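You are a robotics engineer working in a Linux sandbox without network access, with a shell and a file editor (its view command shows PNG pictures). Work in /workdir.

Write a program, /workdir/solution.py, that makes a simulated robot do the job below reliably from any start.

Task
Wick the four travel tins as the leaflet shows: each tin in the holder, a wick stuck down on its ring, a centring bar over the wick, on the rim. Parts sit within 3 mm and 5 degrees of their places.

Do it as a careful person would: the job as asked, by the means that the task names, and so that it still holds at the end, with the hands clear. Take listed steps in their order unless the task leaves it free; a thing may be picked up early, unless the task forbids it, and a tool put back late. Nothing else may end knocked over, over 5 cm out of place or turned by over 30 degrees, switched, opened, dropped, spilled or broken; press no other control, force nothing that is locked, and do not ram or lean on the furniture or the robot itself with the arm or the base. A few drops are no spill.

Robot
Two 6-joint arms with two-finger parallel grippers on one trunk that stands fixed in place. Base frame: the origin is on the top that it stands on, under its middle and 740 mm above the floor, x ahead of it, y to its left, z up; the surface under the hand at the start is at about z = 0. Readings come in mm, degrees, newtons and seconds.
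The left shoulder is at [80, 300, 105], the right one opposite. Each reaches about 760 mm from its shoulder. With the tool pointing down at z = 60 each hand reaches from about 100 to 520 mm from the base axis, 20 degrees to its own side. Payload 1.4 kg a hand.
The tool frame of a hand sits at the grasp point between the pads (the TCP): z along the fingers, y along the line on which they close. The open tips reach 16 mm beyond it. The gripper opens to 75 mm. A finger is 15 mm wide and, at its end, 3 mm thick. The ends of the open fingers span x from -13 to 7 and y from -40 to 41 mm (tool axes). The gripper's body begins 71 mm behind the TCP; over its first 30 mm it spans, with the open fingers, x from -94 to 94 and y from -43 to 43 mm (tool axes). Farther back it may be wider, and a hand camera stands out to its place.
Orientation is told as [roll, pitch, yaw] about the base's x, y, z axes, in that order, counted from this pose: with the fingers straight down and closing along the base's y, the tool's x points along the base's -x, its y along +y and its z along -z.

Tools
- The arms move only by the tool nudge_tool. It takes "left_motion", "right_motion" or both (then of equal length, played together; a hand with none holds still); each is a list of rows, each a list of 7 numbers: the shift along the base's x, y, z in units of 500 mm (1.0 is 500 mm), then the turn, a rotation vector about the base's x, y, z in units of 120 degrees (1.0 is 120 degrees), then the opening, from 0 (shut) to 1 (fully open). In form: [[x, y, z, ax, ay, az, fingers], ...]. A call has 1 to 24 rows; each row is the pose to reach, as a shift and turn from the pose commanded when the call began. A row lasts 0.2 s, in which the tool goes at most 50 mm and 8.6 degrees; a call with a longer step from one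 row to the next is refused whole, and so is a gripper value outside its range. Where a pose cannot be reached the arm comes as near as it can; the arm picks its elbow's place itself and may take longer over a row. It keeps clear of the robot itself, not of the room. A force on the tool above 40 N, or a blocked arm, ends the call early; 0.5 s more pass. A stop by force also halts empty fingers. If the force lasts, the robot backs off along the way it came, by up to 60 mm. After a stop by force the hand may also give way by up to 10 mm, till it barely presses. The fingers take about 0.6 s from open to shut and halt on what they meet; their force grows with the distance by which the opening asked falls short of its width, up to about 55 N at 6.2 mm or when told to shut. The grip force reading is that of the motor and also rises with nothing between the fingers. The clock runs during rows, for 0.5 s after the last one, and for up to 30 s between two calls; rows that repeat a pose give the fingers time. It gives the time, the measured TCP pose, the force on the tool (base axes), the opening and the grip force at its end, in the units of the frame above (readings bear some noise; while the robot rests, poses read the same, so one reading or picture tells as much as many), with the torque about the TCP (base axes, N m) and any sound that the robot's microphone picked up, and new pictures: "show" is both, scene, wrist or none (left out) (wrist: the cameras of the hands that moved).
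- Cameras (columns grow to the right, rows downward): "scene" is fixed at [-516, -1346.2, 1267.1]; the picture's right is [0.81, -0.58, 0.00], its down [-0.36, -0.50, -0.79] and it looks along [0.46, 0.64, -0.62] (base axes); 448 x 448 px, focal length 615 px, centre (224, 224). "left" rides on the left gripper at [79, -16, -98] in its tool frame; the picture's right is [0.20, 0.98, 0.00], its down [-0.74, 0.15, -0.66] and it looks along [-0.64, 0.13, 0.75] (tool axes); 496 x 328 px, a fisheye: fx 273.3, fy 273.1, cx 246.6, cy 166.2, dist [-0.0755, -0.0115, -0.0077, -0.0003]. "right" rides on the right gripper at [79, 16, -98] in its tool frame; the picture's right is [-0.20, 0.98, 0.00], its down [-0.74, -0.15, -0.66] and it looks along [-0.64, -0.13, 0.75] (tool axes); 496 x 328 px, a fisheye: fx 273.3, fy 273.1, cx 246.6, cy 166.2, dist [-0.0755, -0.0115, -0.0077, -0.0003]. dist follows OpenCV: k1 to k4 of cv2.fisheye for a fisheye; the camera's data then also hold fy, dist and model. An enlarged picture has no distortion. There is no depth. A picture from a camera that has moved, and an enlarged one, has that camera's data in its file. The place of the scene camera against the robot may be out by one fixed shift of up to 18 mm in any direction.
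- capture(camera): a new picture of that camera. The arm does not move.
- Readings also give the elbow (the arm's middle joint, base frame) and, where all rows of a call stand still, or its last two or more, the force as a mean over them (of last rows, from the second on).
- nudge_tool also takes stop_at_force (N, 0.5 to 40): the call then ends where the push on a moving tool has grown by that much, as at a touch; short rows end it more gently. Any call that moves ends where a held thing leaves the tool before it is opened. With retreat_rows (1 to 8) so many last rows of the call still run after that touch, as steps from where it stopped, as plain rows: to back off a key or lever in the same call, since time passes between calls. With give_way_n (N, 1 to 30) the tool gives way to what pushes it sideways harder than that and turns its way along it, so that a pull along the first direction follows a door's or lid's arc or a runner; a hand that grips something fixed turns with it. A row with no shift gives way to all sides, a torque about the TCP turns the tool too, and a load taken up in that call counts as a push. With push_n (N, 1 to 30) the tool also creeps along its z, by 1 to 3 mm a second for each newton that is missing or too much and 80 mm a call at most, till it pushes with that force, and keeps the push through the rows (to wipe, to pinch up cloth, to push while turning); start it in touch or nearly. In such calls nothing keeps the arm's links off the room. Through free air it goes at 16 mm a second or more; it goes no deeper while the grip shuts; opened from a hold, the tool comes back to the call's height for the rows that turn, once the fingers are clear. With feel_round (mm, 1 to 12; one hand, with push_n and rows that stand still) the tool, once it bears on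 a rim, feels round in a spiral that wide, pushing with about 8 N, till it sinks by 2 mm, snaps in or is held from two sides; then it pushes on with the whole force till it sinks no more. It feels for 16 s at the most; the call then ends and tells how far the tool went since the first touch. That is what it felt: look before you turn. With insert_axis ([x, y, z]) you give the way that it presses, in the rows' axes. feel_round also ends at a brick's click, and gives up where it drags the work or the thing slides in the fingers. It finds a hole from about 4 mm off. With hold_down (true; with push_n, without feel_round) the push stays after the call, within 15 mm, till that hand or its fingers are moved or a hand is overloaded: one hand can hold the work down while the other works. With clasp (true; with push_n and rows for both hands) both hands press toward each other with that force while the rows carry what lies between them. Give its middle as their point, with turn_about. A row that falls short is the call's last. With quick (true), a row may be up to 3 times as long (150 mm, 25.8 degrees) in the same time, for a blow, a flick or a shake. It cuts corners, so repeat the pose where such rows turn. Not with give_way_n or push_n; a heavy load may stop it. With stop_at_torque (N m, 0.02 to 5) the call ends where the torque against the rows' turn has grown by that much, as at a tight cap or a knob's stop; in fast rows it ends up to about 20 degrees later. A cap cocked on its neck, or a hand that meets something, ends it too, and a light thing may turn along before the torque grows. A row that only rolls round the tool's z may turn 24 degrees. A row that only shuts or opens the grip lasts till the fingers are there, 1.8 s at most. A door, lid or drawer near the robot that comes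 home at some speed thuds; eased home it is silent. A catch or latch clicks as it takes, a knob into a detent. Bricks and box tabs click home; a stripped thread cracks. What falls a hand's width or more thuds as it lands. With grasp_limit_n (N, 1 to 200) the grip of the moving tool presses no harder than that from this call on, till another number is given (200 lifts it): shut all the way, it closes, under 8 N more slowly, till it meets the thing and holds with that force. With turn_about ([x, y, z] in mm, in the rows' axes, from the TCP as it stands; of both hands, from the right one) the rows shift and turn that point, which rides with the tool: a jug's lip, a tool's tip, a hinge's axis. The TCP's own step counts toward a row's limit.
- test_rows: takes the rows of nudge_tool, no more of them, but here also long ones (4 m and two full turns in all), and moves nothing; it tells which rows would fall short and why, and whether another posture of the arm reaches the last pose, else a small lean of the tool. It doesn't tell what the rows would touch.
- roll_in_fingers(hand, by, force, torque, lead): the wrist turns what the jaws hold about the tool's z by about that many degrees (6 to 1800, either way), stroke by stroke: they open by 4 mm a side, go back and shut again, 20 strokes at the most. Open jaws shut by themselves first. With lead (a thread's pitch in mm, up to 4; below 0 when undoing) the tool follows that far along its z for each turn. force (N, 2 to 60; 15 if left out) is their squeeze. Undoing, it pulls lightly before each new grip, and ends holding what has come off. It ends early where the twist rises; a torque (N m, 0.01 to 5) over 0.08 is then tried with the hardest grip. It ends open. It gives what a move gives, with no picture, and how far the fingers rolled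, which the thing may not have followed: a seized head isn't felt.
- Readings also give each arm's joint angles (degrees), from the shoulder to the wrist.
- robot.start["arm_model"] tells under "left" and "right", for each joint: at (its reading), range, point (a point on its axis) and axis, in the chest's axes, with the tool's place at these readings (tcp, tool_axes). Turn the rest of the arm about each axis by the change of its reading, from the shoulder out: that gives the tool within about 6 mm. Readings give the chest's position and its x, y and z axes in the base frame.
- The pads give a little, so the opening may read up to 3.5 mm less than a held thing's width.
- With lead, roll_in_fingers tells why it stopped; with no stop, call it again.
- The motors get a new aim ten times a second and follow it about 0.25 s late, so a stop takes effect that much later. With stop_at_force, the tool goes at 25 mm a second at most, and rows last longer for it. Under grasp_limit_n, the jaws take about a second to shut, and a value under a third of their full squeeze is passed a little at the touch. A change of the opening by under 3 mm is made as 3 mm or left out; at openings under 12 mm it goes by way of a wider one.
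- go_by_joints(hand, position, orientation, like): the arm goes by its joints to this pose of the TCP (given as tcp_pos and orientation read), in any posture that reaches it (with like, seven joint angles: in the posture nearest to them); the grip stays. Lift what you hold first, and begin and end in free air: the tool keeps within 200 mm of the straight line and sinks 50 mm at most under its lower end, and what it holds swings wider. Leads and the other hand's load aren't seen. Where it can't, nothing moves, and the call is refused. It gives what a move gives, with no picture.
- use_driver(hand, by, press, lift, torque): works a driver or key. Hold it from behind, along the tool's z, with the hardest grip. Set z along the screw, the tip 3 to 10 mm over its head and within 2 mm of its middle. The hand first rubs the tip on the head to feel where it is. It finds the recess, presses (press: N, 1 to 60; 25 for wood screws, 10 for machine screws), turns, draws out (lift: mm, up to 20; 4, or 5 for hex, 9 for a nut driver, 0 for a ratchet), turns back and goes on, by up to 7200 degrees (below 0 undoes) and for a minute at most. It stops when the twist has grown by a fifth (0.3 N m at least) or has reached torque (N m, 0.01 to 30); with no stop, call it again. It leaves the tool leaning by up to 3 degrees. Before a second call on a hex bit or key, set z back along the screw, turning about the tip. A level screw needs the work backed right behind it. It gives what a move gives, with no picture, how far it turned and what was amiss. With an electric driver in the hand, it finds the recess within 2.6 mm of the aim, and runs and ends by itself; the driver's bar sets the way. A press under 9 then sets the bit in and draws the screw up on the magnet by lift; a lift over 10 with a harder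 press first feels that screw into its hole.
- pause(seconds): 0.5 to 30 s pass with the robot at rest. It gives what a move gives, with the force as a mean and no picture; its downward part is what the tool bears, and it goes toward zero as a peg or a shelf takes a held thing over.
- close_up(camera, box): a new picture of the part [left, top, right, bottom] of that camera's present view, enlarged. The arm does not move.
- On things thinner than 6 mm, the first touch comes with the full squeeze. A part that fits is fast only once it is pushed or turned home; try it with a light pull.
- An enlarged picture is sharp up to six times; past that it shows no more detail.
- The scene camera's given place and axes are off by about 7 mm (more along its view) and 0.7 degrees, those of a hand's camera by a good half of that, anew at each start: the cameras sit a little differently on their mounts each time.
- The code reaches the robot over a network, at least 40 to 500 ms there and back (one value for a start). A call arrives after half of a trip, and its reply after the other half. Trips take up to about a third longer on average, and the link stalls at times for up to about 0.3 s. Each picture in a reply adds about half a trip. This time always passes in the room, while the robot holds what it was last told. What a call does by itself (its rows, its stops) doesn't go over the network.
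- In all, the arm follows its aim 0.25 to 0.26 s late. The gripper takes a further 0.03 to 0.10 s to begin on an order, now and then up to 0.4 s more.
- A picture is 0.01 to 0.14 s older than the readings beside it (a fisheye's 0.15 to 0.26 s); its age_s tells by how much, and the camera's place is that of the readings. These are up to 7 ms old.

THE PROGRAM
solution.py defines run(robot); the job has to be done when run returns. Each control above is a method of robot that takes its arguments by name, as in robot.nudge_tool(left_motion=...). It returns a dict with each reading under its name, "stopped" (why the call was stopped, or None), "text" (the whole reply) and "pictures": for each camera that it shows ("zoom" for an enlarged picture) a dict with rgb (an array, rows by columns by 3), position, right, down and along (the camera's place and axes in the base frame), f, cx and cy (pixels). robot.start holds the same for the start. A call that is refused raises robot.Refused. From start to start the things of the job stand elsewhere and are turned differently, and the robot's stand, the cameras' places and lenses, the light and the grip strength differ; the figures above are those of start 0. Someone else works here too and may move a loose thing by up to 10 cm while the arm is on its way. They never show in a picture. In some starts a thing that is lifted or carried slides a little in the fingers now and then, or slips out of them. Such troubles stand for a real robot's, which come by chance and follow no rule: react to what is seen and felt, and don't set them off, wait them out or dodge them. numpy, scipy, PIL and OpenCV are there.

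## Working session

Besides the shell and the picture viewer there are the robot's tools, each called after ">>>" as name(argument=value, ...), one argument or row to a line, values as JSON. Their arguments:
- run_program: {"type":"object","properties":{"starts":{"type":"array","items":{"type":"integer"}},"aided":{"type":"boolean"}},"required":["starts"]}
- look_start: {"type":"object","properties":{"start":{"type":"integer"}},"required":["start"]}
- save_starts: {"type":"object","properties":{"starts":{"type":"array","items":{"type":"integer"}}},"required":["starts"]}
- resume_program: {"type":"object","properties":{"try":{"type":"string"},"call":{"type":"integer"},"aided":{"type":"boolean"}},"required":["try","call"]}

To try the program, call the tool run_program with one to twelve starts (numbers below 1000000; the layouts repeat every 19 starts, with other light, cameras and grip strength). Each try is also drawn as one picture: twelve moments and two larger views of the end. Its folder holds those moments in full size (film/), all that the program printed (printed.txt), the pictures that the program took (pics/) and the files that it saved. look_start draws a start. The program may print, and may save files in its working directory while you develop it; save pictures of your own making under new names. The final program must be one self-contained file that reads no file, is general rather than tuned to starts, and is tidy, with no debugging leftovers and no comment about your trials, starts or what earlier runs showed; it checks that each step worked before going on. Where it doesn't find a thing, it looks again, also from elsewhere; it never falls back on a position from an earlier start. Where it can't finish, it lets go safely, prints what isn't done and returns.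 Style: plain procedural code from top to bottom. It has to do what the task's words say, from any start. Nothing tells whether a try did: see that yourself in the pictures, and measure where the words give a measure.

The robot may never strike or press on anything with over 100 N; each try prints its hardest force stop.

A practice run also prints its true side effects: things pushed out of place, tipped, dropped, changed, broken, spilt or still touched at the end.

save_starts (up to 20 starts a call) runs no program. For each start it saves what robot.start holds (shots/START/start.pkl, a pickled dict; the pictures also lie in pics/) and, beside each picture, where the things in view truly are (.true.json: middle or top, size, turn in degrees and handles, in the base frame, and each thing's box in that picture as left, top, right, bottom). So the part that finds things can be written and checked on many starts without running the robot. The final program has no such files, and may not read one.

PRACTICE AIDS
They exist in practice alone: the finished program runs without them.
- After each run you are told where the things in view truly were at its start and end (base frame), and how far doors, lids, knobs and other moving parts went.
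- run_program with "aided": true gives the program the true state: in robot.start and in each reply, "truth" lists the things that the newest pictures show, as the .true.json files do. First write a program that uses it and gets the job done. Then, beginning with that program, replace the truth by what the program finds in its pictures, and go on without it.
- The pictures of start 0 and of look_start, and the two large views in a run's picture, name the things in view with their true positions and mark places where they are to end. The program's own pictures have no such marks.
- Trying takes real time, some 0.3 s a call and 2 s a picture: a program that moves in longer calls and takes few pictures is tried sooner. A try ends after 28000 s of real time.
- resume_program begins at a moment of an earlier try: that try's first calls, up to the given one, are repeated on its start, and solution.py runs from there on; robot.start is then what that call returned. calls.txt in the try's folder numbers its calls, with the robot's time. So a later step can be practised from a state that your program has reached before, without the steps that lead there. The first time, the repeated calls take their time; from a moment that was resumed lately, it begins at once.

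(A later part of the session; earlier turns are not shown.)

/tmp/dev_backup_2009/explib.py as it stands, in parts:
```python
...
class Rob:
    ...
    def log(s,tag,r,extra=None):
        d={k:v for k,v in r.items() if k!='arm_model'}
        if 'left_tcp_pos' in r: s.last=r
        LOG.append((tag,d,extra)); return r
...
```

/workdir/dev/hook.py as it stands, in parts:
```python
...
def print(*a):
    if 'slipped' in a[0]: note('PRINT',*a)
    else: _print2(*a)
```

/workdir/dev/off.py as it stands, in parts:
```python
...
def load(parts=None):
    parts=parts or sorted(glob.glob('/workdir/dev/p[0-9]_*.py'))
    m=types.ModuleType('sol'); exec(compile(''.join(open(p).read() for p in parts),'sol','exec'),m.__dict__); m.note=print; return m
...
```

View /workdir/dev/chk159.png

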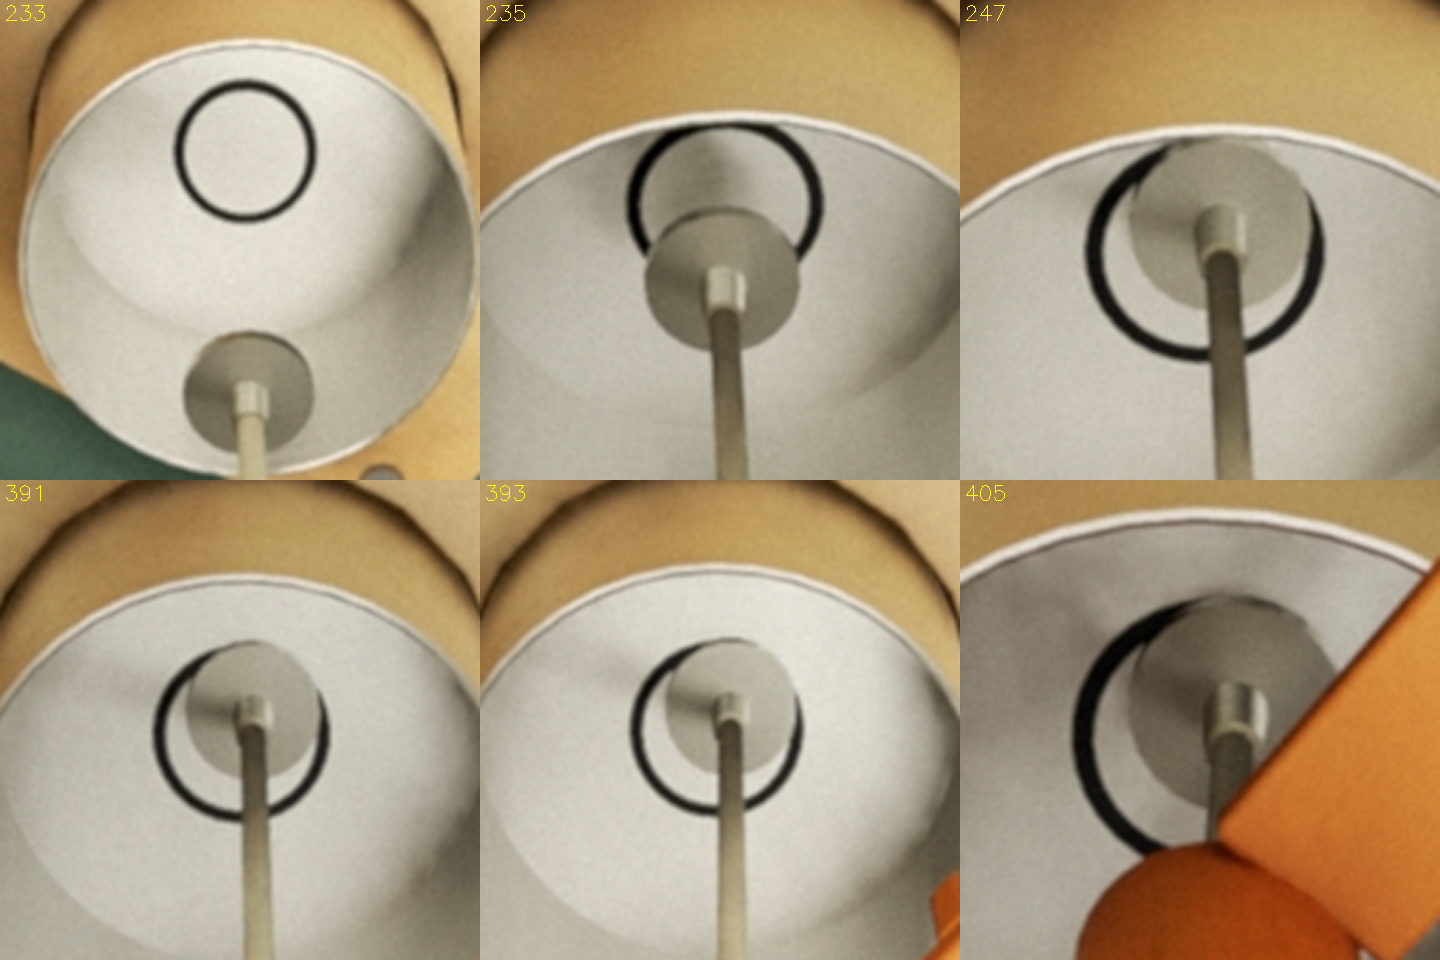

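```bash
cd /workdir/runs; export OMP_NUM_THREADS=1; ls -d 02[2-6]_* | wc -l; cat ../dev/tr.py; grep -n -A32 'PLAN wick' 023_start121/notes.txt | head -48 | cut -c1-200
```

```text
42
import pickle,sys
# tr.py run from to name : calls with truth of things by name
D=pickle.load(open(f'../runs/{sys.argv[1]}/log.pkl','rb')); a,b=int(sys.argv[2]),int(sys.argv[3]); nm=sys.argv[4] if len(sys.argv)>4 else None
N={}
for l in open(f'../runs/{sys.argv[1]}/notes.txt'): N.setdefault(int(l.split()[0]),[]).append(l.rstrip().split(' ',1)[1][:150])
last=set()
for i in range(a-1,min(b,len(D['log']))):
    n,ar,r=D['log'][i]
    h='left' if 'left_motion' in ar else 'right'
    if n=='nudge_tool' and '-q' not in sys.argv: print(i+1,h[0],len(ar[h+'_motion']),r[h+'_tcp_pos'],r[h+'_orientation'],r[h+'_opening'],'F',r[h+'_wrist_force'][2],(r['stopped'] or '')[16:70])
    if nm and r.get('truth'):
        cur={(tuple(int(x) for x in t['centre']),int(t['yaw']),t['tilt']) for t in r['truth'] if nm in t['name']}
        if cur-last: print(i+1,'   truth',*sorted(cur-last))
        last|=cur
    for l in N.get(i+1,[]): print(i+1,'  ',l)
50:166 v57 t253 PLAN wick right [468. -90.] 60 11 [320. -35.] 3
51-169 v58 t261 size_up 0.90 [ 3.4  2.4 -3.3  0.2  0.1 -0.2]
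52-172 v59 t265 size_up 0.88 [-2.2 -1.2  1.4 -0.2  0.3  1.7]
53-177 v60 t273 held 0.90 [ 0.1 -0.1  1.6  0.  -0.  -0.2]
54-177 v60 t273 tin 0.90 [ 1.9 -0.   0.8  0.1  0.2 -0. ]
55-177 v60 t273 aim 55 [ 4.4  1.5  1.   0.1 -0.5 -0. ]
56-180 v61 t278 held 0.87 [-0.2 -0.1  0.5  0.  -0.1  0. ]
57-180 v61 t278 tin 0.84 [ 1.6  0.1  0.5 -0.1  0.5  0. ]
58-180 v61 t278 aim 8 [ 0.5  0.5 -1.2  0.1 -0.1 -0. ]
59-184 v61 t283 crept [ 0.9  0.4 -0.8  0.1 -0.1 -0.3]
60-185 v61 t284 lower False [ 0.1  0.6 -2.3  0.1 -0.1 -0.1] [0.0, 0.8, 4.2]
61-186 v61 t285 lower True [-0.   0.1 -2.   0.1 -0.3 -0. ] [-0.3, -1.9, -0.3]
62-187 v61 t286 stick [0.5, -0.5, 6.5]
63-188 v61 t288 stick [1.2, -0.3, 9.4]
64-191 v62 t291 tin 0.88 [ 0.9  0.9 -0.2 -0.1  0.4  0. ]
65-191 v62 t291 sits 0.80 [ 0.1 -0.3 -0. ] 0.58 0
66:191 v62 t291 PLAN wick right [ 466. -186.] 60 11 [ 320. -215.] 1
67-195 v63 t297 size_up 0.92 [ 2.9  1.4 -4.   0.2  0.1 -0.2]
68-198 v64 t302 size_up 0.89 [-2.1 -0.5  1.4 -0.2  0.3  1.6]
69-203 v65 t310 held 0.98 [-0.6 -0.1  1.7  0.1 -0.1 -1.9]
70-203 v65 t310 tin 0.89 [-0.3 -0.5 -0.1 -0.1  0.3  0. ]
71-203 v65 t310 aim 55 [-2.3  1.   0.3  0.4  0.   0. ]
72-206 v66 t315 held 0.90 [-0.1 -0.1  0.3  0.  -0.1 -0.4]
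73-206 v66 t315 tin 0.85 [-0.3 -0.4 -0.1 -0.2  0.4  0. ]
74-206 v66 t315 aim 8 [ 0.9 -0.6  0.1 -0.1  0.3 -0. ]
75-210 v66 t320 crept [-0.3 -0.5 -0.2  0.  -0.2 -0.1]
76-211 v66 t321 lower False [ 0.6 -0.7 -1.9  0.2 -0.1 -0.3] [-0.5, 0.1, 5.2]
77-212 v66 t322 lower True [ 0.5  0.1 -1.7  0.1 -0.3  0. ] [-0.1, -0.1, 1.6]
78-213 v66 t324 stick [-0.3, -0.2, 9.6]
79-216 v67 t326 tin 0.91 [-0.3  0.2 -0.2 -0.2  0.4  0. ]
80-216 v67 t326 sits 0.79 [ 1.5 -0.3  0. ] 0.41 0
81:216 v67 t326 PLAN wick right [ 468. -138.] 75 11 [ 320. -125.] 2
82-218 v68 t331 size_up 0.92 [ 0.3  2.2 -0.4 -0.6  0.5  1.4]
83-221 v69 t336 size_up 0.80 [-0.4 -0.9  1.3 -0.2  0.3 -1.7]
84-226 v70 t344 held 1.00 [ 0.1 -0.1  1.6  0.1  0.1 -1.4]
85-226 v70 t344 tin 0.95 [ 1.   0.3 -0.  -0.   0.2  0. ]
86-226 v70 t344 aim 55 [ 2.   0.4  1.7  0.4 -0.2  0. ]
87-228 v71 t348 held 0.92 [-0.3 -0.1  0.7  0.  -0.2  0. ]
88-228 v71 t348 tin 0.89 [ 1.4 -0.4  0.1 -0.1  0.4  0. ]
89-228 v71 t348 aim 8 [-1.1 -1.5  1.1 -0.1  0.4 -0. ]
90-232 v71 t353 crept [-0.8 -0.2  0.3  0.1  0.2 -0.1]
91-233 v71 t354 lower False [-0.1 -0.1 -2.5  0.1  0.1 -0.1] [0.9, 0.2, 6.4]
92-234 v71 t355 lower True [-0.2  0.1 -2.4  0.1  0.   0. ] [-1.2, -0.4, 1.7]
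93-235 v71 t357 stick [-0.2, 0.4, 9.6]
94-238 v72 t359 tin 0.92 [ 1.8 -0.7 -0.1 -0.2  0.3  0. ]
95-238 v72 t359 sits 0.82 [-0.3  0.3 -0. ] 0.03 0
96:238 v72 t359 PLAN wick right [ 466. -234.] 0 17 [ 320. -305.] 0
97-242 v73 t365 size_up 0.92 [-0.5 -0.   0.2 -0.1  0.6 -0.7]
```

```bash
cd /workdir/dev; export OMP_NUM_THREADS=1; cat > w1.py <<'E'
import pickle,glob,sys,numpy as np
np.set_printoptions(suppress=True,linewidth=200,precision=1)
rows=[]
for d in sorted(glob.glob('../runs/0'+sys.argv[1]+'_*/log.pkl')):
    D=pickle.load(open(d,'rb')); last=None
    for r in D['recs']:
        if r.get('kind')!='wick': continue
        if r['tag']=='aim' and r['args'][0]==8: last=r
        if r['tag']=='sits' and last is not None and r['args'][0]>0.55:
            share,miss,lean,tw=r['args']; t=r['truth']
            w=r['place'][:3,3]-r['camera'][:3,3]; u=w[:2]/np.linalg.norm(w[:2]); v=np.array([-u[1],u[0]])
            m=(r['pose']-r['place'])[:2,3]
            tr=None
            if t:
                W=[x for x in t if 'wick' in x['name'] and 'tabbed' in x['name'] and np.hypot(*(np.array(x['centre'])[:2]-r['place'][:2,3]))<30]
                T=[x for x in t if 'travel tin' in x['name'] and np.hypot(*(np.array(x['centre'])[:2]-r['place'][:2,3]))<30]
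                if W and T: tr=np.array(W[0]['centre'])[:2]-np.array(T[0]['centre'])[:2]; tilt=W[0]['tilt']
            rows.append((np.hypot(*m),d[8:20],r['n'],m@u,m@v,lean,None if tr is None else (round(tr@u,1),round(tr@v,1),tilt),last['args'][1]))
            last=None
rows.sort(key=lambda r:-r[0])
for r in rows[:22]: print('%.1f %s %d along %.1f across %.1f lean %.1f'%r[:6],r[6],r[7])
a=np.array([r[3:5] for r in rows]); print(len(a),'mean',a.mean(0).round(2).tolist(),'sd',a.std(0).round(2).tolist(),np.percentile([r[0] for r in rows],[50,75,90,95,99]))
b=np.array([(*r[3:5],*r[6][:2]) for r in rows if r[6]]); print('truth mean',b[:,2:].mean(0).round(2).tolist(),'sd',b[:,2:].std(0).round(2).tolist(),'diff',(b[:,:2]-b[:,2:]).mean(0).round(2).tolist(),(b[:,:2]-b[:,2:]).std(0).round(2).tolist())
E
python3 w1.py '2[1-6]'
```

```text
2.8 024_start131 380 along -2.4 across -1.5 lean 0.8 (np.float64(-1.2), np.float64(-1.6), 0) [-0.2 -1.3  0.2  0.   0.4 -0. ]
2.8 023_start125 267 along -2.4 across -1.4 lean 0.7 (np.float64(-2.0), np.float64(-0.9), 0) [ 2.1  0.6 -2.6 -0.   0.2 -0. ]
2.3 026_start149 310 along 0.1 across -2.3 lean 1.1 (np.float64(0.8), np.float64(-2.1), 0) [ 1.2  0.4 -0.7 -0.3  0.4  0. ]
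2.1 024_start126 252 along 0.4 across 2.1 lean 0.9 (np.float64(0.4), np.float64(2.2), 0) [ 1.6 -3.7 -2.7 -0.2  0.2 -0. ]
1.9 023_start123 232 along -1.6 across 1.0 lean 1.1 (np.float64(-0.9), np.float64(0.5), 0) [-1.2 -0.3 -1.  -0.   0.5 -0. ]
1.9 021_start34/ 437 along -1.6 across -1.1 lean 0.9 (np.float64(-1.1), np.float64(-1.7), 0) [ 0.4 -1.2  0.2  0.1  0.3 -0. ]
1.7 025_start141 248 along 0.6 across -1.6 lean 0.1 (np.float64(-1.1), np.float64(-0.9), 0) [ 2.   0.3 -2.3  0.2  0.   0. ]
1.6 023_start114 202 along 1.3 across -0.9 lean 0.3 (np.float64(0.6), np.float64(-1.3), 0) [-1.7 -0.5 -0.9 -0.   0.3 -0. ]
1.5 023_start118 233 along 1.5 across -0.4 lean 0.6 (np.float64(0.9), np.float64(-0.4), 0) [ 0.6  2.2 -1.7  0.1  0.2 -0. ]
1.5 025_start135 289 along 0.7 across -1.4 lean 0.4 (np.float64(-0.4), np.float64(-2.2), 0) [-0.3  1.  -1.   0.2  0.5  0. ]
1.5 022_start111 258 along 1.4 across -0.6 lean 0.3 (np.float64(1.0), np.float64(0.1), 0) [ 4.1 -0.7  0.8 -0.2 -0.1  0. ]
1.5 025_start141 199 along 0.8 across -1.3 lean 0.2 (np.float64(0.3), np.float64(-1.4), 0) [-0.3  0.3 -0.2 -0.1  0.3 -0. ]
1.5 022_start108 524 along 1.4 across -0.6 lean 0.6 (np.float64(1.8), np.float64(-0.8), 0) [-0.3  1.   1.5 -0.4  0.2 -0. ]
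1.5 023_start121 216 along 1.4 across -0.5 lean 0.4 (np.float64(-0.1), np.float64(-1.0), 0) [ 0.9 -0.6  0.1 -0.1  0.3 -0. ]
1.5 026_start148 1165 along 1.4 across -0.5 lean 0.3 (np.float64(1.0), np.float64(-0.1), 0) [-0.8  1.4 -1.6 -0.1  0.5 -0. ]
1.5 025_start136 378 along 0.9 across -1.2 lean 0.9 (np.float64(0.2), np.float64(-1.4), 0) [ 0.7  2.4 -0.2 -0.2  0.  -0. ]
1.5 021_start33/ 447 along 0.7 across 1.3 lean 2.1 (np.float64(0.2), np.float64(1.4), 0) [ 1.5  0.7  1.3 -0.5  0.5 -0. ]
1.5 023_start114 252 along 0.7 across -1.3 lean 1.0 (np.float64(0.2), np.float64(-1.4), 0) [-2.6 -1.5 -1.4 -0.   0.2 -0. ]
1.5 023_start119 197 along 0.0 across 1.5 lean 1.2 (np.float64(0.6), np.float64(0.8), 0) [-0.8 -0.2 -1.3  0.2  0.2  0. ]
1.4 026_start147 412 along 1.2 across 0.7 lean 0.5 (np.float64(-1.0), np.float64(-0.2), 0) [ 2.2  0.3  0.1 -0.2 -0.2 -0. ]
1.4 026_start142 524 along 1.4 across 0.3 lean 0.6 (np.float64(-1.0), np.float64(-0.1), 0) [ 0.9  1.   0.1  0.4  0.3 -0. ]
1.4 024_start129 392 along 1.4 across -0.3 lean 0.1 (np.float64(0.0), np.float64(0.0), 0) [-2.5 -0.8  0.8 -0.2  0.5 -0. ]
193 mean [0.12, -0.11] sd [0.78, 0.62] [0.9 1.3 1.4 1.5 2.3]
truth mean [-0.13, -0.14] sd [0.99, 0.7] diff [0.25, 0.03] [0.79, 0.42]
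```

```bash
cd /workdir/dev; export OMP_NUM_THREADS=1; python3 tr.py 024_start131 364 380 'tabbed wick' | cut -c1-190; echo; python3 tr.py 023_start125 252 267 'tabbed wick' | cut -c1-190; echo;  python3 tr.py 026_start149 297 310 | cut -c1-190; echo;  python3 tr.py 024_start126 239 252 | cut -c1-190
```

```text
364 r 6 [315.0, -42.5, 137.2] [0.7, -11.7, 43.9] 1.6 F -0.3 
364    truth ((245, -539, 45), 133, 0) ((315, -40, 111), 64, 1) ((319, -221, 55), 44, 0) ((320, -129, 55), 62, 0)
365    v108 t631 held 0.98 [ 0.1 -0.2  1.4  0.1  0.1 -2.1]
365    v108 t631 tin 0.90 [ 0.  -0.6  0.4 -0.   0.4  0. ]
365    v108 t631 aim 55 [3.  0.2 0.2 0.2 0.1 0. ]
366 r 1 [317.7, -41.5, 137.8] [0.7, -12.0, 43.7] 1.6 F -2.0 
366    truth ((318, -39, 112), 64, 1)
367 r 2 [317.6, -40.8, 90.9] [0.7, -11.9, 43.7] 1.6 F -0.5 
367    truth ((318, -39, 65), 64, 1)
368    truth ((318, -39, 64), 64, 1)
368    v109 t635 held 0.97 [-0.2 -0.1  0.6  0.  -0.2 -0.1]
368    v109 t635 tin 0.83 [-0.  -0.3  0.5 -0.1  0.4  0. ]
368    v109 t635 aim 8 [-0.2 -1.3  0.2  0.   0.4 -0. ]
369 r 1 [319.8, -42.5, 88.5] [1.1, -11.3, 43.4] 1.6 F -0.1 
369    truth ((320, -41, 62), 64, 0)
370 r 1 [318.4, -43.4, 85.9] [1.0, -11.6, 43.8] 1.6 F -0.7 
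370    truth ((319, -42, 59), 64, 1)
371 r 1 [317.8, -41.1, 85.3] [1.0, -11.8, 44.0] 1.6 F 1.0 
371    truth ((320, -41, 59), 64, 1)
372 r 1 [317.4, -42.7, 82.6] [1.0, -11.5, 43.6] 1.6 F -0.9 
372    truth ((319, -42, 56), 64, 0)
372    v109 t640 crept [-0.6 -0.7 -0.5 -0.1  0.1 -0. ]
373 r 1 [318.0, -42.7, 80.6] [1.0, -11.6, 43.5] 1.6 F 6.7 
373    truth ((319, -42, 55), 64, 1)
373    v109 t641 lower False [ 0.1 -0.6 -2.5 -0.   0.  -0.1] [1.5, -0.4, 6.7]
374 r 1 [317.3, -42.3, 79.9] [1.0, -11.6, 43.6] 1.6 F 12.0 
374    v109 t642 lower False [-0.6 -0.2 -3.2 -0.  -0.  -0. ] [0.8, 0.5, 12.0]
375 r 1 [316.7, -42.7, 80.5] [1.0, -11.6, 43.6] 1.6 F 2.8  (right hand): the force on the tool changed by as muc
375    truth ((318, -42, 55), 64, 0)
375    v109 t643 lower True [-1.2 -0.6 -2.6 -0.  -0.  -0. ] [-1.4, -1.5, 2.8]
376 r 3 [316.8, -42.4, 80.3] [1.0, -11.5, 43.6] 1.6 F 3.6 
376    v109 t645 stick [0.1, -1.7, 3.6]
377 r 3 [316.5, -42.4, 80.0] [1.0, -11.6, 43.7] 1.6 F 10.1 
377    v109 t646 stick [1.2, 0.7, 10.1]
378 r 2 [316.5, -42.6, 80.4] [1.0, -11.7, 43.7] 23.6 F 0.2 
378    truth ((319, -42, 55), 64, 0)
379 r 2 [308.5, -49.3, 125.7] [1.0, -11.7, 43.8] 23.6 F -0.4 
380    v110 t649 tin 0.87 [-1.   1.2  0.4 -0.1  0.4  0. ]
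380    v110 t649 sits 0.91 [-1.1 -2.6 -0. ] 0.79 0
380    v110 t649 PLAN wick right [ 235.4 -537.8] 150 11 [ 310. -310.] 0

252 r 5 [320.1, -40.7, 134.7] [0.6, -16.8, 48.7] 1.6 F 0.9 
252    truth ((317, -40, 113), 65, 1) ((319, -220, 55), 50, 0) ((321, -311, 55), 33, 0) ((321, -129, 55), 64, 0)
253    truth ((316, -40, 113), 65, 1)
253    v75 t344 held 0.97 [-1.  -0.5 -0.4  0.1 -0.3 -1.7]
253    v75 t344 tin 0.91 [ 0.5 -0.5  0.7  0.2  0.5 -0. ]
253    v75 t344 aim 55 [ 0.2 -0.6  0.3  0.   0.2  0. ]
254 r 2 [318.7, -41.4, 90.1] [0.6, -16.9, 48.6] 1.6 F 1.5 
254    truth ((315, -41, 69), 65, 1)
255    v76 t347 held 0.93 [ 0.  -0.   0.1 -0.  -0.   0. ]
255    v76 t347 tin 0.89 [ 1.3 -0.3  0.2  0.1  0.3  0. ]
255    v76 t347 aim 8 [ 2.1  0.6 -2.6 -0.   0.2 -0. ]
256 r 1 [320.8, -40.9, 86.7] [0.6, -16.8, 48.5] 1.6 F -0.1 
256    truth ((317, -41, 66), 65, 1)
257 r 1 [321.7, -40.4, 85.7] [0.6, -16.8, 48.4] 1.6 F 0.1 
257    truth ((318, -40, 65), 65, 1)
258 r 1 [321.2, -40.5, 83.9] [0.6, -16.7, 48.4] 1.6 F -0.1 
258    truth ((318, -41, 63), 65, 1)
259 r 1 [321.7, -41.4, 81.7] [1.1, -16.5, 48.6] 1.6 F -0.5 
259    truth ((318, -41, 61), 65, 1)
260 r 1 [321.2, -40.8, 79.0] [0.7, -16.8, 48.8] 1.6 F -0.4 
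260    truth ((319, -42, 58), 65, 1)
260    v76 t352 crept [ 0.3  0.  -0.5  0.  -0.1  0.2]
261 r 1 [320.6, -40.8, 75.9] [0.7, -16.7, 48.8] 1.6 F -0.1 
261    truth ((319, -42, 55), 65, 1)
261    v76 t353 lower False [-0.4 -0.1 -3.6 -0.  -0.   0.2] [0.1, -0.6, -0.1]
262 r 1 [320.8, -40.9, 75.7] [0.6, -16.8, 48.6] 1.6 F 2.1  (right hand): the force on the tool changed by as muc
262    v76 t354 lower True [-0.  -0.2 -3.8 -0.  -0.2 -0. ] [-0.3, -0.7, 2.1]
263 r 3 [320.9, -40.5, 75.3] [0.6, -16.8, 48.6] 1.6 F 4.0 
263    v76 t356 stick [-0.7, -0.2, 4.0]
264 r 3 [320.8, -40.6, 74.9] [0.6, -16.9, 48.6] 1.6 F 9.4 
264    truth ((319, -42, 55), 65, 0)
264    v76 t357 stick [0.4, -0.2, 9.4]
265 r 2 [320.8, -40.6, 72.1] [0.6, -16.9, 48.6] 23.7 F 0.8 
266 r 2 [310.2, -50.7, 122.3] [0.6, -16.9, 48.7] 23.7 F -1.2 
267    v77 t359 tin 0.92 [ 0.5  1.4  0.6  0.1  0.3 -0. ]
267    v77 t359 sits 0.86 [-1.  -2.6 -0.1] 0.71 0
267    v77 t359 PLAN bar right [ 330. -450.] 180 6 [ 309.7 -304.9] 0

297    v90 t424 held 0.83 [-0.4  0.1  1.2 -0.  -0.1 -0. ]
297    v90 t424 tin 0.89 [0.1 0.2 0.3 0.  0.5 0. ]
297    v90 t424 aim 55 [-0.7 -1.   0.9 -0.1  0.1  0. ]
298 r 2 [316.0, -29.8, 91.1] [-2.1, -15.1, 51.1] 1.6 F 0.3 
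299    v91 t427 held 0.93 [-0.4 -0.1  0.8  0.1 -0.2  0.1]
299    v91 t427 tin 0.84 [ 1.   0.4 -0.4  0.   0.1  0. ]
299    v91 t427 aim 8 [ 1.2  0.4 -0.7 -0.3  0.4  0. ]
300 r 1 [317.9, -29.1, 88.1] [-1.7, -14.6, 51.3] 1.6 F -0.3 
301 r 1 [318.5, -29.5, 85.9] [-1.8, -14.5, 51.3] 1.6 F -0.5 
302 r 1 [318.2, -28.6, 84.5] [-2.2, -14.5, 51.0] 1.6 F 0.6 
303 r 1 [317.1, -29.7, 82.0] [-2.1, -14.8, 51.0] 1.6 F 3.5 
303    v91 t430 crept [-0.4 -0.6 -0.3  0.1 -0.2 -0.1]
304 r 1 [317.8, -30.3, 81.1] [-2.0, -14.6, 50.8] 1.6 F 3.0 
304    v91 t431 lower False [ 0.1 -1.2 -1.2 -0.  -0.  -0.3] [-1.1, -1.3, 3.0]
305 r 1 [317.9, -30.6, 81.6] [-2.2, -14.7, 50.9] 1.6 F 1.3  (right hand): the force on the tool changed by as muc
305    v91 t432 lower True [ 0.4 -1.5 -0.7 -0.1 -0.2 -0.2] [0.6, -0.9, 1.3]
306 r 3 [318.2, -30.5, 81.2] [-2.1, -14.5, 50.9] 1.6 F 3.9 
306    v91 t433 stick [-1.2, 0.0, 3.9]
307 r 3 [318.2, -30.3, 80.9] [-2.1, -14.6, 50.9] 1.6 F 9.0 
307    v91 t434 stick [-0.1, -0.3, 9.0]
308 r 2 [317.9, -30.5, 78.4] [-2.2, -14.4, 50.9] 23.7 F 1.2 
309 r 2 [310.2, -36.5, 126.0] [-2.1, -14.4, 51.0] 23.7 F -0.7 
310    v92 t436 tin 0.85 [-1.   1.4  0.1 -0.2  0.7  0. ]
310    v92 t436 sits 0.89 [ 1.4 -1.8 -0. ] 1.05 0
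310    v92 t436 PLAN wick right [ 413. -113.] 165 17 [ 323.1 -214.9] 1
310    v92 t436 travel 0.20

239 r 1 [320.9, -47.2, 131.1] [0.0, -14.3, 45.6] 1.5 F -0.9 
240 r 2 [320.0, -45.0, 86.6] [0.0, -14.4, 45.6] 1.5 F 0.5 
241    v74 t290 held 0.78 [-0.1 -0.   0.4  0.  -0.1  0.2]
241    v74 t290 tin 0.87 [-1.5  2.2 -0.6 -0.   0.2  0. ]
241    v74 t290 aim 8 [ 1.6 -3.7 -2.7 -0.2  0.2 -0. ]
242 r 1 [322.0, -47.9, 83.4] [-0.2, -13.9, 45.2] 1.5 F 0.0 
243 r 1 [322.1, -48.9, 81.8] [-0.3, -13.8, 45.5] 1.5 F 0.5 
244 r 1 [321.9, -49.6, 79.2] [0.0, -14.1, 45.8] 1.5 F 0.4 
245 r 1 [322.1, -48.7, 78.7] [0.0, -14.3, 45.9] 1.5 F 0.2 
246 r 1 [321.0, -48.0, 76.0] [0.3, -14.2, 45.4] 1.5 F 0.3 
246    v74 t294 crept [-0.8  0.7 -0.   0.3  0.1 -0.1]
247 r 1 [321.3, -48.3, 76.0] [0.3, -14.3, 45.3] 1.5 F 2.7  (right hand): the force on the tool changed by as muc
247    v74 t296 lower True [-0.4  0.5  0.   0.3  0.1 -0.2] [0.6, 0.6, 2.7]
248 r 3 [320.7, -47.7, 75.7] [0.3, -14.3, 45.4] 1.5 F 4.9 
248    v74 t297 stick [0.5, 1.0, 4.9]
249 r 3 [321.0, -47.7, 75.0] [0.3, -14.3, 45.4] 1.5 F 7.2 
249    v74 t298 stick [0.1, -0.3, 7.2]
250 r 2 [320.3, -48.2, 73.1] [0.3, -14.3, 45.4] 23.5 F 0.5 
251 r 2 [310.7, -57.9, 119.0] [0.3, -14.3, 45.5] 23.5 F -0.7 
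252    v75 t300 tin 0.90 [-1.3  1.3  3.2  0.   0.1 -0. ]
252    v75 t300 sits 0.86 [-1.   1.9 -0. ] 0.91 0
252    v75 t300 PLAN wick right [ 426. -172.] 0 17 [ 300. -300.] 0
```

```bash
cd /workdir/dev; cat explib.py | head -50; echo ----; head -30 x2.py; echo ----; cat rec.sh; grep -n 'close_up' ../runs/023_start125/calls.txt | sed -n '30,52p' | tr '\n' ';'; python3 - <<'E'
import pickle
D=pickle.load(open('../runs/023_start125/log.pkl','rb'))
for i in (254,258,259): print(i+1,D['log'][i][0],D['log'][i][1])
print(D['log'][259][2]['truth'][:2])
E
```

```text
import numpy as np, pickle, cv2
from scipy.spatial.transform import Rotation as Rot
R0=np.diag([-1.,1,-1])
LOG=[]
def rpy(r,p,y): return Rot.from_euler('xyz',[r,p,y],degrees=True).as_matrix()@R0
def pose(r,h): return np.array(r[h+'_tcp_pos']), rpy(*r[h+'_orientation'])
class Rob:
    def __init__(s,robot):
        s.r=robot; s.last=robot.start; s.open={'left':1.,'right':1.}
    def log(s,tag,r,extra=None):
        d={k:v for k,v in r.items() if k!='arm_model'}
        if 'left_tcp_pos' in r: s.last=r
        LOG.append((tag,d,extra)); return r
    def rel(s,h,dp,rv=(0,0,0),op=None,step=35,hold=0,tag='',**kw):
        dp=np.array(dp,float); rv=np.array(rv,float)
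        if op is not None: s.open[h]=op
        n=int(max(1,np.ceil(np.linalg.norm(dp)/step),np.ceil(np.linalg.norm(rv)/7)))
        n=min(n,24-hold)
        rows=[[*(dp*(i+1)/n/500),*(rv*(i+1)/n/120),s.open[h]] for i in range(n)]
        rows+= [rows[-1]]*hold
        rows=[[float(x) for x in r] for r in rows]
        return s.log(tag,s.r.nudge_tool(**{h+'_motion':rows},**kw),(h,dp,rv))
    def goto(s,h,p,R,it=1,**kw):
        for i in range(it):
            p0,Rc=pose(s.last,h)
            r=s.rel(h,np.array(p)-p0,Rot.from_matrix(R@Rc.T).as_rotvec(degrees=True),**kw)
        return r
    def cap(s,c,tag=''): return s.log(tag,s.r.capture(camera=c),{k:v for k,v in s.last.items() if k not in('pictures','arm_model')})
    def zoom(s,c,box,tag=''): return s.log(tag,s.r.close_up(camera=c,box=[int(b) for b in box]),{k:v for k,v in s.last.items() if k not in('pictures','arm_model')})
def save(): pickle.dump(LOG,open('log.pkl','wb'))
def show(r,h): print(r['clock'],r[h+'_tcp_pos'],r[h+'_orientation'],r[h+'_wrist_force'],r[h+'_opening'],r[h+'_finger_force'],r[h+'_joint angles'],r['stopped'])
----

def run(robot):
    WORLD.update(robot=robot, now=robot.start, things=[], plate=frame([0, 0, -1000]))
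    for h in HANDS: set_up_arm(h)
    for h in HANDS: move(h, around(h, *DRAWN_BACK))
    h='right'; rng=np.random.default_rng(1); R={}
    for rad,ang,tu in ((270,-10,0),(340,-20,-30),(400,-30,20)):
        g=around(h,rad,ang,110,tu,14); ax=turn([0,0,-ang])
        for rep in range(3):
          for mode in ('one','steps','ramp','slow'):
            move(h,shifted(g,[0,0,50])); move(h,shifted(g,[*rng.normal(size=2),9]),stop_at_force=8)
            if mode=='one':
                settle(h,shifted(g,[0,0,8])); move(h,shifted(g,[0,0,-1]),stop_at_force=8)
            if mode=='steps':
                for z in (7,5,3,1,-1): move(h,shifted(g,[0,0,z]))
            if mode=='ramp':
                for z in (7,5,3,1,-1):
                    a=read_pose(h); d=difference(reading_for(h,shifted(g,[0,0,z])),a); play(h,[nudged(a,d*k/4) for k in (1,2,3,4)])
            if mode=='slow':
                settle(h,shifted(g,[0,0,8])); move(h,shifted(g,[0,0,-1]),step=1)
            R.setdefault(mode,[]).append(ax@difference(true_pose(h),shifted(g,[0,0,-1]))[:3])
    np.set_printoptions(suppress=True,precision=2)
    for k,v in R.items(): print(k,np.mean(v,0),np.std(v,0),np.linalg.norm(np.array(v)[:,:2],axis=1).max().round(1))
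----
for r in "$@"; do echo "== $r"; grep -E "DROP|PRINT|sighted|examined|RIGHT|shift|reached|release|STOPPED" ../runs/$r/notes.txt | grep -v slipped | sed -E 's/array//g; s/ +/ /g; s/ t[0-9]+ / /' | cut -c1-135; done
218:218 298.2 s close_up;220:220 302.4 s close_up;223:223 306.4 s close_up;229:229 314.8 s close_up;232:232 318.9 s close_up;243:243 329.8 s close_up;245:245 332.9 s close_up;248:248 336.8 s close_up;253:253 344.0 s close_up;255:255 347.1 s close_up;267:267 359.4 s close_up;270:270 365.7 s close_up;273:273 369.6 s close_up;280:280 378.7 s close_up;282:282 382.2 s close_up;290:290 390.0 s close_up;294:294 395.9 s close_up;297:297 399.8 s close_up;304:304 409.5 s close_up;306:306 413.2 s close_up;314:314 420.9 s close_up;319:319 429.4 s close_up;322:322 433.2 s close_up;255 close_up {'camera': 'right', 'box': [139, 18, 340, 218]}
259 nudge_tool {'right_motion': [[-0.000266, -0.000594, -0.004719, 0.000935, 0.000917, 0.001676, 0.0]]}
260 nudge_tool {'right_motion': [[-0.00128, 0.001229, -0.004323, -0.000459, -0.003177, -0.001184, 0.0]]}
[{'name': 'travel tin', 'centre': [320.0, -219.0, 25.0], 'size': [58.0, 58.0, 38.0], 'yaw': 173.0, 'tilt': 0, 'foot_top_z': [6.0, 44.0]}, {'name': 'tabbed wick', 'centre': [319.0, -42.0, 58.0], 'size': [15.0, 15.0, 90.0], 'yaw': 65.0, 'tilt': 1, 'foot_top_z': [13.0, 103.0]}]
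```

```bash
cd /workdir/dev; cp ../solution.py v7/solution.py; cat > ../solution.py <<'E'
import numpy as np
def run(robot):
    h='right'
    def go(dz,dx=0,dy=0,n=2):
        return robot.nudge_tool(right_motion=[[dx/500,dy/500,dz/500,0,0,0,0]]*n)
    def show(tag,r):
        t=robot.capture(camera=h)['truth']
        s=[(x['name'][-4:],x['centre'],x['tilt']) for x in t if abs(x['centre'][1]+40)<20 and abs(x['centre'][0]-320)<20 and ('tin' in x['name'] or 'wick' in x['name'])]
        print(tag,r['right_tcp_pos'],r['right_wrist_force'][2],s)
    r=go(0); 
    for depth in (76.5,75.5,75,74.5,74):
        for k in range(6):
            z=r['right_tcp_pos'][2]
            if z<depth+0.15: break
            r=go(max(-3,min(-1,depth-z)))
        show('down %.1f'%depth,r)
        r=go(6); show('   up',r)
E
```

```text
(no output)
```

>>> resume_program(
  try="023_start125",
  call=260,
  aided=true,
)

```text
start 125: the program ran to its end; ended at 385 s after 38 calls; force stops 0; side effects: wt wick1 is still touched; picture: runs/028_start125/film.png
truly, at the start (base frame, mm): travel tin middle [136.0, 73.0, 19.0], turned -114.0 degrees; tabbed wick middle [470.0, -57.0, 51.0], turned 79.0 degrees; centring bar middle [339.0, -458.0, 11.0], turned 171.0 degrees; travel tin middle [557.0, 113.0, 19.0], turned -158.0 degrees; tabbed wick middle [461.0, -104.0, 51.0], turned 79.0 degrees; centring bar middle [222.0, -436.0, 11.0], turned -151.0 degrees; travel tin middle [360.0, 175.0, 19.0], turned -170.0 degrees; tabbed wick middle [451.0, -151.0, 51.0], turned 79.0 degrees; centring bar middle [434.0, -312.0, 11.0], turned 33.0 degrees; travel tin middle [240.0, 57.0, 19.0], turned 56.0 degrees; tabbed wick middle [442.0, -198.0, 51.0], turned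 79.0 degrees; centring bar middle [364.0, -579.0, 11.0], turned 78.0 degrees; wick plate middle [451.0, -127.0, 3.0], turned -101.0 degrees; leaflet middle [619.0, -175.0, 133.0], turned -90.0 degrees; wick spool middle [630.0, 325.0, 40.0], turned 90.0 degrees; lid carton middle [630.0, -655.0, 40.0], turned -97.0 degrees
truly, at the end (base frame, mm): travel tin middle [320.0, -219.0, 25.0], turned 173.0 degrees; tabbed wick middle [319.0, -42.0, 55.0], turned 66.0 degrees; centring bar middle [339.0, -458.0, 11.0], turned 171.0 degrees; travel tin middle [320.0, -129.0, 25.0], turned -172.0 degrees; tabbed wick middle [319.0, -220.0, 55.0], turned 50.0 degrees; centring bar middle [222.0, -436.0, 11.0], turned -151.0 degrees; travel tin middle [320.0, -39.0, 25.0], turned 163.0 degrees; tabbed wick middle [321.0, -311.0, 55.0], turned 33.0 degrees; centring bar middle [434.0, -312.0, 11.0], turned 33.0 degrees; travel tin middle [320.0, -311.0, 25.0], turned -47.0 degrees; tabbed wick middle [321.0, -129.0, 55.0], turned 64.0 degrees; wick plate middle [450.0, -126.0, 3.0], turned -101.0 degrees; leaflet middle [619.0, -175.0, 133.0], turned -90.0 degrees; mould tube middle [340.0, 810.0, 45.0], turned 90.0 degrees; mould tube middle [340.0, 880.0, 45.0], turned 90.0 degrees; mould tube middle [408.0, 845.0, 45.0], turned 90.0 degrees
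down 76.5 [320.7, -41.6, 75.9] 0.1 [('wick', [318.0, -42.0, 55.0], 1), (' tin', [319.0, -40.0, 25.0], 0)]
   up [322.1, -40.6, 80.9] -0.9 [('wick', [320.0, -41.0, 60.0], 1), (' tin', [319.0, -40.0, 25.0], 0)]
down 75.5 [321.8, -41.0, 75.4] 3.7 [('wick', [319.0, -41.0, 55.0], 1), (' tin', [319.0, -40.0, 25.0], 0)]
   up [322.2, -40.2, 79.4] -0.7 [('wick', [320.0, -41.0, 58.0], 1), (' tin', [320.0, -39.0, 28.0], 1)]
down 75.0 [321.5, -40.8, 75.0] 11.1 [('wick', [319.0, -41.0, 55.0], 0), (' tin', [319.0, -40.0, 25.0], 0)]
   up [321.7, -40.5, 78.0] 0.0 [('wick', [319.0, -41.0, 57.0], 1), (' tin', [320.0, -40.0, 25.0], 0)]
down 74.5 [321.4, -40.5, 74.5] 11.2 [('wick', [319.0, -41.0, 55.0], 1), (' tin', [320.0, -39.0, 25.0], 0)]
   up [320.7, -41.0, 76.7] -0.3 [('wick', [319.0, -42.0, 56.0], 1), (' tin', [320.0, -39.0, 25.0], 0)]
down 74.0 [320.9, -41.4, 73.9] 16.5 [('wick', [319.0, -42.0, 55.0], 1), (' tin', [320.0, -39.0, 25.0], 0)]
   up [321.1, -41.0, 75.2] 3.5 [('wick', [319.0, -42.0, 55.0], 1), (' tin', [320.0, -39.0, 25.0], 0)]
```

```bash
cd /workdir/dev; cat > ../solution.py <<'E'
import numpy as np
def run(robot):
    h='right'; S={}
    def go(dz,dx=0,dy=0,n=2):
        S['r']=robot.nudge_tool(right_motion=[[dx/500,dy/500,dz/500,0,0,0,0]]*n); return S['r']
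    def show(tag):
        r=S['r']; t=robot.capture(camera=h)['truth']
        s=sorted((x['name'][-4:],[int(v) for v in x['centre']],x['tilt']) for x in t if abs(x['centre'][1]+40)<20 and abs(x['centre'][0]-320)<20 and ('tin' in x['name'] or 'wick' in x['name']))
        print(tag,r['right_tcp_pos'],r['right_wrist_force'],s)
    def press(F):
        for k in range(12):
            r=go(-2,n=3)
            if r['right_wrist_force'][2]>F: break
        show('press %g'%F)
    def up(z):
        for k in range(5):
            d=z-S['r']['right_tcp_pos'][2]
            if d<1: break
            go(max(d,3))
        show('   up')
    go(0)
    for F,z in ((7,81),(2,81),(7,81),(7,90),(7,81),(12,81)):
        press(F); up(z)
E
```

```text
(no output)
```

>>> resume_program(
  try="023_start125",
  call=260,
  aided=true,
)

```text
start 125: the program ran to its end; ended at 413 s after 59 calls; force stops 0; side effects: wt wick1 is still touched; picture: runs/029_start125/film.png
truly, at the start (base frame, mm): travel tin middle [136.0, 73.0, 19.0], turned -114.0 degrees; tabbed wick middle [470.0, -57.0, 51.0], turned 79.0 degrees; centring bar middle [339.0, -458.0, 11.0], turned 171.0 degrees; travel tin middle [557.0, 113.0, 19.0], turned -158.0 degrees; tabbed wick middle [461.0, -104.0, 51.0], turned 79.0 degrees; centring bar middle [222.0, -436.0, 11.0], turned -151.0 degrees; travel tin middle [360.0, 175.0, 19.0], turned -170.0 degrees; tabbed wick middle [451.0, -151.0, 51.0], turned 79.0 degrees; centring bar middle [434.0, -312.0, 11.0], turned 33.0 degrees; travel tin middle [240.0, 57.0, 19.0], turned 56.0 degrees; tabbed wick middle [442.0, -198.0, 51.0], turned 79.0 degrees; centring bar middle [364.0, -579.0, 11.0], turned 78.0 degrees; wick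 plate middle [451.0, -127.0, 3.0], turned -101.0 degrees; leaflet middle [619.0, -175.0, 133.0], turned -90.0 degrees; wick spool middle [630.0, 325.0, 40.0], turned 90.0 degrees; lid carton middle [630.0, -655.0, 40.0], turned -97.0 degrees
truly, at the end (base frame, mm): travel tin middle [320.0, -219.0, 25.0], turned 173.0 degrees; tabbed wick middle [319.0, -41.0, 62.0], turned 66.0 degrees; centring bar middle [339.0, -458.0, 11.0], turned 171.0 degrees; travel tin middle [320.0, -129.0, 25.0], turned -172.0 degrees; tabbed wick middle [319.0, -220.0, 55.0], turned 50.0 degrees; centring bar middle [222.0, -436.0, 11.0], turned -151.0 degrees; travel tin middle [320.0, -39.0, 25.0], turned 163.0 degrees; tabbed wick middle [321.0, -311.0, 55.0], turned 33.0 degrees; centring bar middle [434.0, -312.0, 11.0], turned 33.0 degrees; travel tin middle [320.0, -311.0, 25.0], turned -47.0 degrees; tabbed wick middle [321.0, -129.0, 55.0], turned 64.0 degrees; wick plate middle [450.0, -126.0, 3.0], turned -101.0 degrees; leaflet middle [619.0, -175.0, 133.0], turned -90.0 degrees; mould tube middle [340.0, 810.0, 45.0], turned 90.0 degrees; mould tube middle [340.0, 880.0, 45.0], turned 90.0 degrees; mould tube middle [408.0, 845.0, 45.0], turned 90.0 degrees
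press 7 [321.1, -41.3, 75.2] [0.0, -0.7, 7.1] [(' tin', [319, -40, 25], 0), ('wick', [319, -42, 55], 1)]
   up [322.3, -40.7, 82.0] [-0.6, -0.3, -0.4] [(' tin', [319, -40, 25], 0), ('wick', [320, -41, 61], 1)]
press 2 [322.2, -41.1, 75.8] [0.8, 0.4, 3.7] [(' tin', [319, -40, 25], 0), ('wick', [319, -41, 55], 1)]
   up [322.1, -40.2, 80.8] [-0.1, 0.4, 0.4] [(' tin', [319, -40, 25], 0), ('wick', [320, -41, 60], 1)]
press 7 [321.4, -40.9, 75.0] [-0.1, 1.0, 8.1] [(' tin', [320, -39, 25], 0), ('wick', [319, -42, 55], 0)]
   up [320.8, -40.9, 80.6] [0.4, -0.8, -0.2] [(' tin', [320, -39, 25], 0), ('wick', [319, -42, 59], 1)]
press 7 [320.3, -41.1, 74.9] [0.9, -0.6, 10.0] [(' tin', [320, -39, 25], 0), ('wick', [318, -42, 55], 1)]
   up [320.9, -39.9, 90.0] [0.5, 0.2, -1.0] [(' tin', [320, -39, 25], 0), ('wick', [319, -41, 69], 1)]
press 7 [320.4, -41.3, 75.0] [0.2, -0.2, 8.9] [(' tin', [320, -39, 25], 0), ('wick', [318, -42, 55], 1)]
   up [321.2, -41.2, 80.8] [-0.8, 0.0, -0.3] [(' tin', [320, -39, 25], 0), ('wick', [318, -42, 60], 1)]
press 12 [321.4, -40.8, 74.3] [-0.2, -2.2, 13.9] [(' tin', [320, -39, 25], 0), ('wick', [319, -41, 55], 1)]
   up [321.9, -41.4, 82.8] [-0.8, -1.0, -0.4] [(' tin', [320, -39, 25], 0), ('wick', [319, -41, 62], 1)]
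```

```bash
cd /workdir/runs; ls -d 00* 01[0-2]* | tr '\n' ' '; grep -il 'stick\|stuck' 00*/solution.py 00*/printed.txt 2>/dev/null | tr '\n' ' '; echo; for d in 001* 002* 003* 004* 005*; do echo "== $d $(wc -l < $d/printed.txt)"; done; cat 028_start125/calls.txt | tail -40 | tr '\n' ';'
```

```text
002_start4 003_start4 004_start4 005_start4 006_start1 006_start10 006_start4 007_start4 008_start4 009_start4 010_start4 011_start4 012_start1 012_start10 012_start12 012_start13 012_start15 012_start17 012_start6 012_start8 
== 001* 
== 002_start4 8
== 003_start4 138
== 004_start4 20
== 005_start4 0
259 351.1 s nudge_tool;260 351.9 s nudge_tool;261 353.0 s nudge_tool;262 354.1 s nudge_tool;263 355.2 s nudge_tool;264 355.4 s capture;265 356.6 s nudge_tool;266 356.7 s capture;267 357.9 s nudge_tool;268 359.0 s nudge_tool;269 360.1 s nudge_tool;270 361.2 s nudge_tool;271 361.3 s capture;272 362.5 s nudge_tool;273 362.6 s capture;274 363.8 s nudge_tool;275 364.9 s nudge_tool;276 366.0 s nudge_tool;277 367.1 s nudge_tool;278 367.3 s capture;279 368.4 s nudge_tool;280 368.6 s capture;281 369.8 s nudge_tool;282 370.9 s nudge_tool;283 372.0 s nudge_tool;284 373.1 s nudge_tool;285 374.2 s nudge_tool;286 375.3 s nudge_tool;287 375.4 s capture;288 376.6 s nudge_tool;289 376.8 s capture;290 377.9 s nudge_tool;291 379.0 s nudge_tool;292 380.1 s nudge_tool;293 381.2 s nudge_tool;294 382.3 s nudge_tool;295 383.3 s nudge_tool;296 383.5 s capture;297 384.8 s nudge_tool;298 384.9 s capture;bash: 001*/printed.txt: No such file or directory
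```

```bash
cd /workdir/dev; cat > g0.py <<'E'
import numpy as np
def run(robot):
    h='right'; S={'o':0}
    def go(dz,dx=0,dy=0,n=2,ramp=False,**k):
        S['r']=robot.nudge_tool(right_motion=[[dx/500*f,dy/500*f,dz/500*f,0,0,0,S['o']] for f in (np.arange(1,n+1)/n if ramp else [1]*n)],**k); return S['r']
    def show(tag):
        r=S['r']; t=robot.capture(camera=h)['truth']
        s=sorted((x['name'][-4:],[int(v) for v in x['centre']],x['tilt']) for x in t if abs(x['centre'][1]+40)<50 and abs(x['centre'][0]-320)<50 and ('tin' in x['name'] or 'wick' in x['name']))
        extra=[l for l in r['text'].split('\n') if not l.startswith(('left_','right_','chest','clock','stop')) and 'joints allow' not in l and l.strip()]
        print(tag,r['right_tcp_pos'],r['right_wrist_force'],r['right_opening'],s,extra or '')
    def press(F):
        for k in range(12):
            r=go(-2,n=3)
            if r['right_wrist_force'][2]>F: break
        show('press %g'%F)
    def fingers(w):
        S['o']=w/75; go(0,grasp_limit_n=30); show('fingers %g'%w)
    go(0)
E
(cat g0.py; cat <<'E'
    press(7); fingers(24); robot.pause(seconds=1); fingers(0)
    for k in range(6): go(3,n=6,ramp=True); show('   up')
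E
) > ../solution.py
```

```text
(no output)
```

>>> resume_program(
  try="023_start125",
  call=260,
  aided=true,
)

```text
start 125: the program ran to its end; ended at 376 s after 22 calls; force stops 0; side effects: wt wick1 is still touched; picture: runs/030_start125/film.png
truly, at the start (base frame, mm): travel tin middle [136.0, 73.0, 19.0], turned -114.0 degrees; tabbed wick middle [470.0, -57.0, 51.0], turned 79.0 degrees; centring bar middle [339.0, -458.0, 11.0], turned 171.0 degrees; travel tin middle [557.0, 113.0, 19.0], turned -158.0 degrees; tabbed wick middle [461.0, -104.0, 51.0], turned 79.0 degrees; centring bar middle [222.0, -436.0, 11.0], turned -151.0 degrees; travel tin middle [360.0, 175.0, 19.0], turned -170.0 degrees; tabbed wick middle [451.0, -151.0, 51.0], turned 79.0 degrees; centring bar middle [434.0, -312.0, 11.0], turned 33.0 degrees; travel tin middle [240.0, 57.0, 19.0], turned 56.0 degrees; tabbed wick middle [442.0, -198.0, 51.0], turned 79.0 degrees; centring bar middle [364.0, -579.0, 11.0], turned 78.0 degrees; wick plate middle [451.0, -127.0, 3.0], turned -101.0 degrees; leaflet middle [619.0, -175.0, 133.0], turned -90.0 degrees; wick spool middle [630.0, 325.0, 40.0], turned 90.0 degrees; lid carton middle [630.0, -655.0, 40.0], turned -97.0 degrees
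truly, at the end (base frame, mm): travel tin middle [320.0, -219.0, 25.0], turned 173.0 degrees; tabbed wick middle [319.0, -42.0, 73.0], turned 65.0 degrees; centring bar middle [339.0, -458.0, 11.0], turned 171.0 degrees; travel tin middle [320.0, -129.0, 25.0], turned -172.0 degrees; tabbed wick middle [319.0, -220.0, 55.0], turned 50.0 degrees; centring bar middle [222.0, -436.0, 11.0], turned -151.0 degrees; travel tin middle [319.0, -40.0, 25.0], turned 162.0 degrees; tabbed wick middle [321.0, -311.0, 55.0], turned 33.0 degrees; centring bar middle [434.0, -312.0, 11.0], turned 33.0 degrees; travel tin middle [320.0, -311.0, 25.0], turned -47.0 degrees; tabbed wick middle [321.0, -129.0, 55.0], turned 64.0 degrees; wick plate middle [450.0, -126.0, 3.0], turned -101.0 degrees; leaflet middle [619.0, -175.0, 133.0], turned -90.0 degrees; mould tube middle [340.0, 810.0, 45.0], turned 90.0 degrees; mould tube middle [340.0, 880.0, 45.0], turned 90.0 degrees; mould tube middle [408.0, 845.0, 45.0], turned 90.0 degrees
press 7 [321.1, -41.3, 75.2] [0.0, -0.7, 7.1] 1.6 [(' tin', [319, -40, 25], 0), ('wick', [319, -42, 55], 1)] 
fingers 24 [321.2, -40.9, 74.0] [-0.6, 0.1, 0.9] 23.7 [(' tin', [319, -40, 25], 0), ('wick', [319, -42, 55], 0)] 
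fingers 0 [321.2, -40.0, 72.9] [0.1, 0.8, 1.0] 1.6 [(' tin', [319, -40, 25], 0), ('wick', [319, -42, 55], 1)] 
   up [321.7, -40.3, 75.4] [-1.4, -0.3, 0.0] 1.6 [(' tin', [319, -40, 25], 0), ('wick', [318, -42, 58], 1)] 
   up [322.1, -40.8, 79.1] [-1.2, -0.8, -1.2] 1.6 [(' tin', [319, -40, 25], 0), ('wick', [318, -42, 61], 1)] 
   up [321.5, -39.7, 81.1] [-0.5, -0.3, -0.2] 1.6 [(' tin', [319, -40, 25], 0), ('wick', [319, -42, 63], 1)] 
   up [321.5, -40.3, 84.1] [0.8, -0.3, -0.6] 1.6 [(' tin', [319, -40, 25], 0), ('wick', [318, -42, 66], 1)] 
   up [322.0, -40.9, 87.1] [-0.1, 0.0, -0.2] 1.6 [(' tin', [319, -40, 25], 0), ('wick', [318, -42, 69], 1)] 
   up [322.0, -40.1, 90.1] [-1.3, 0.1, -0.3] 1.6 [(' tin', [319, -40, 25], 0), ('wick', [319, -42, 73], 1)]
```

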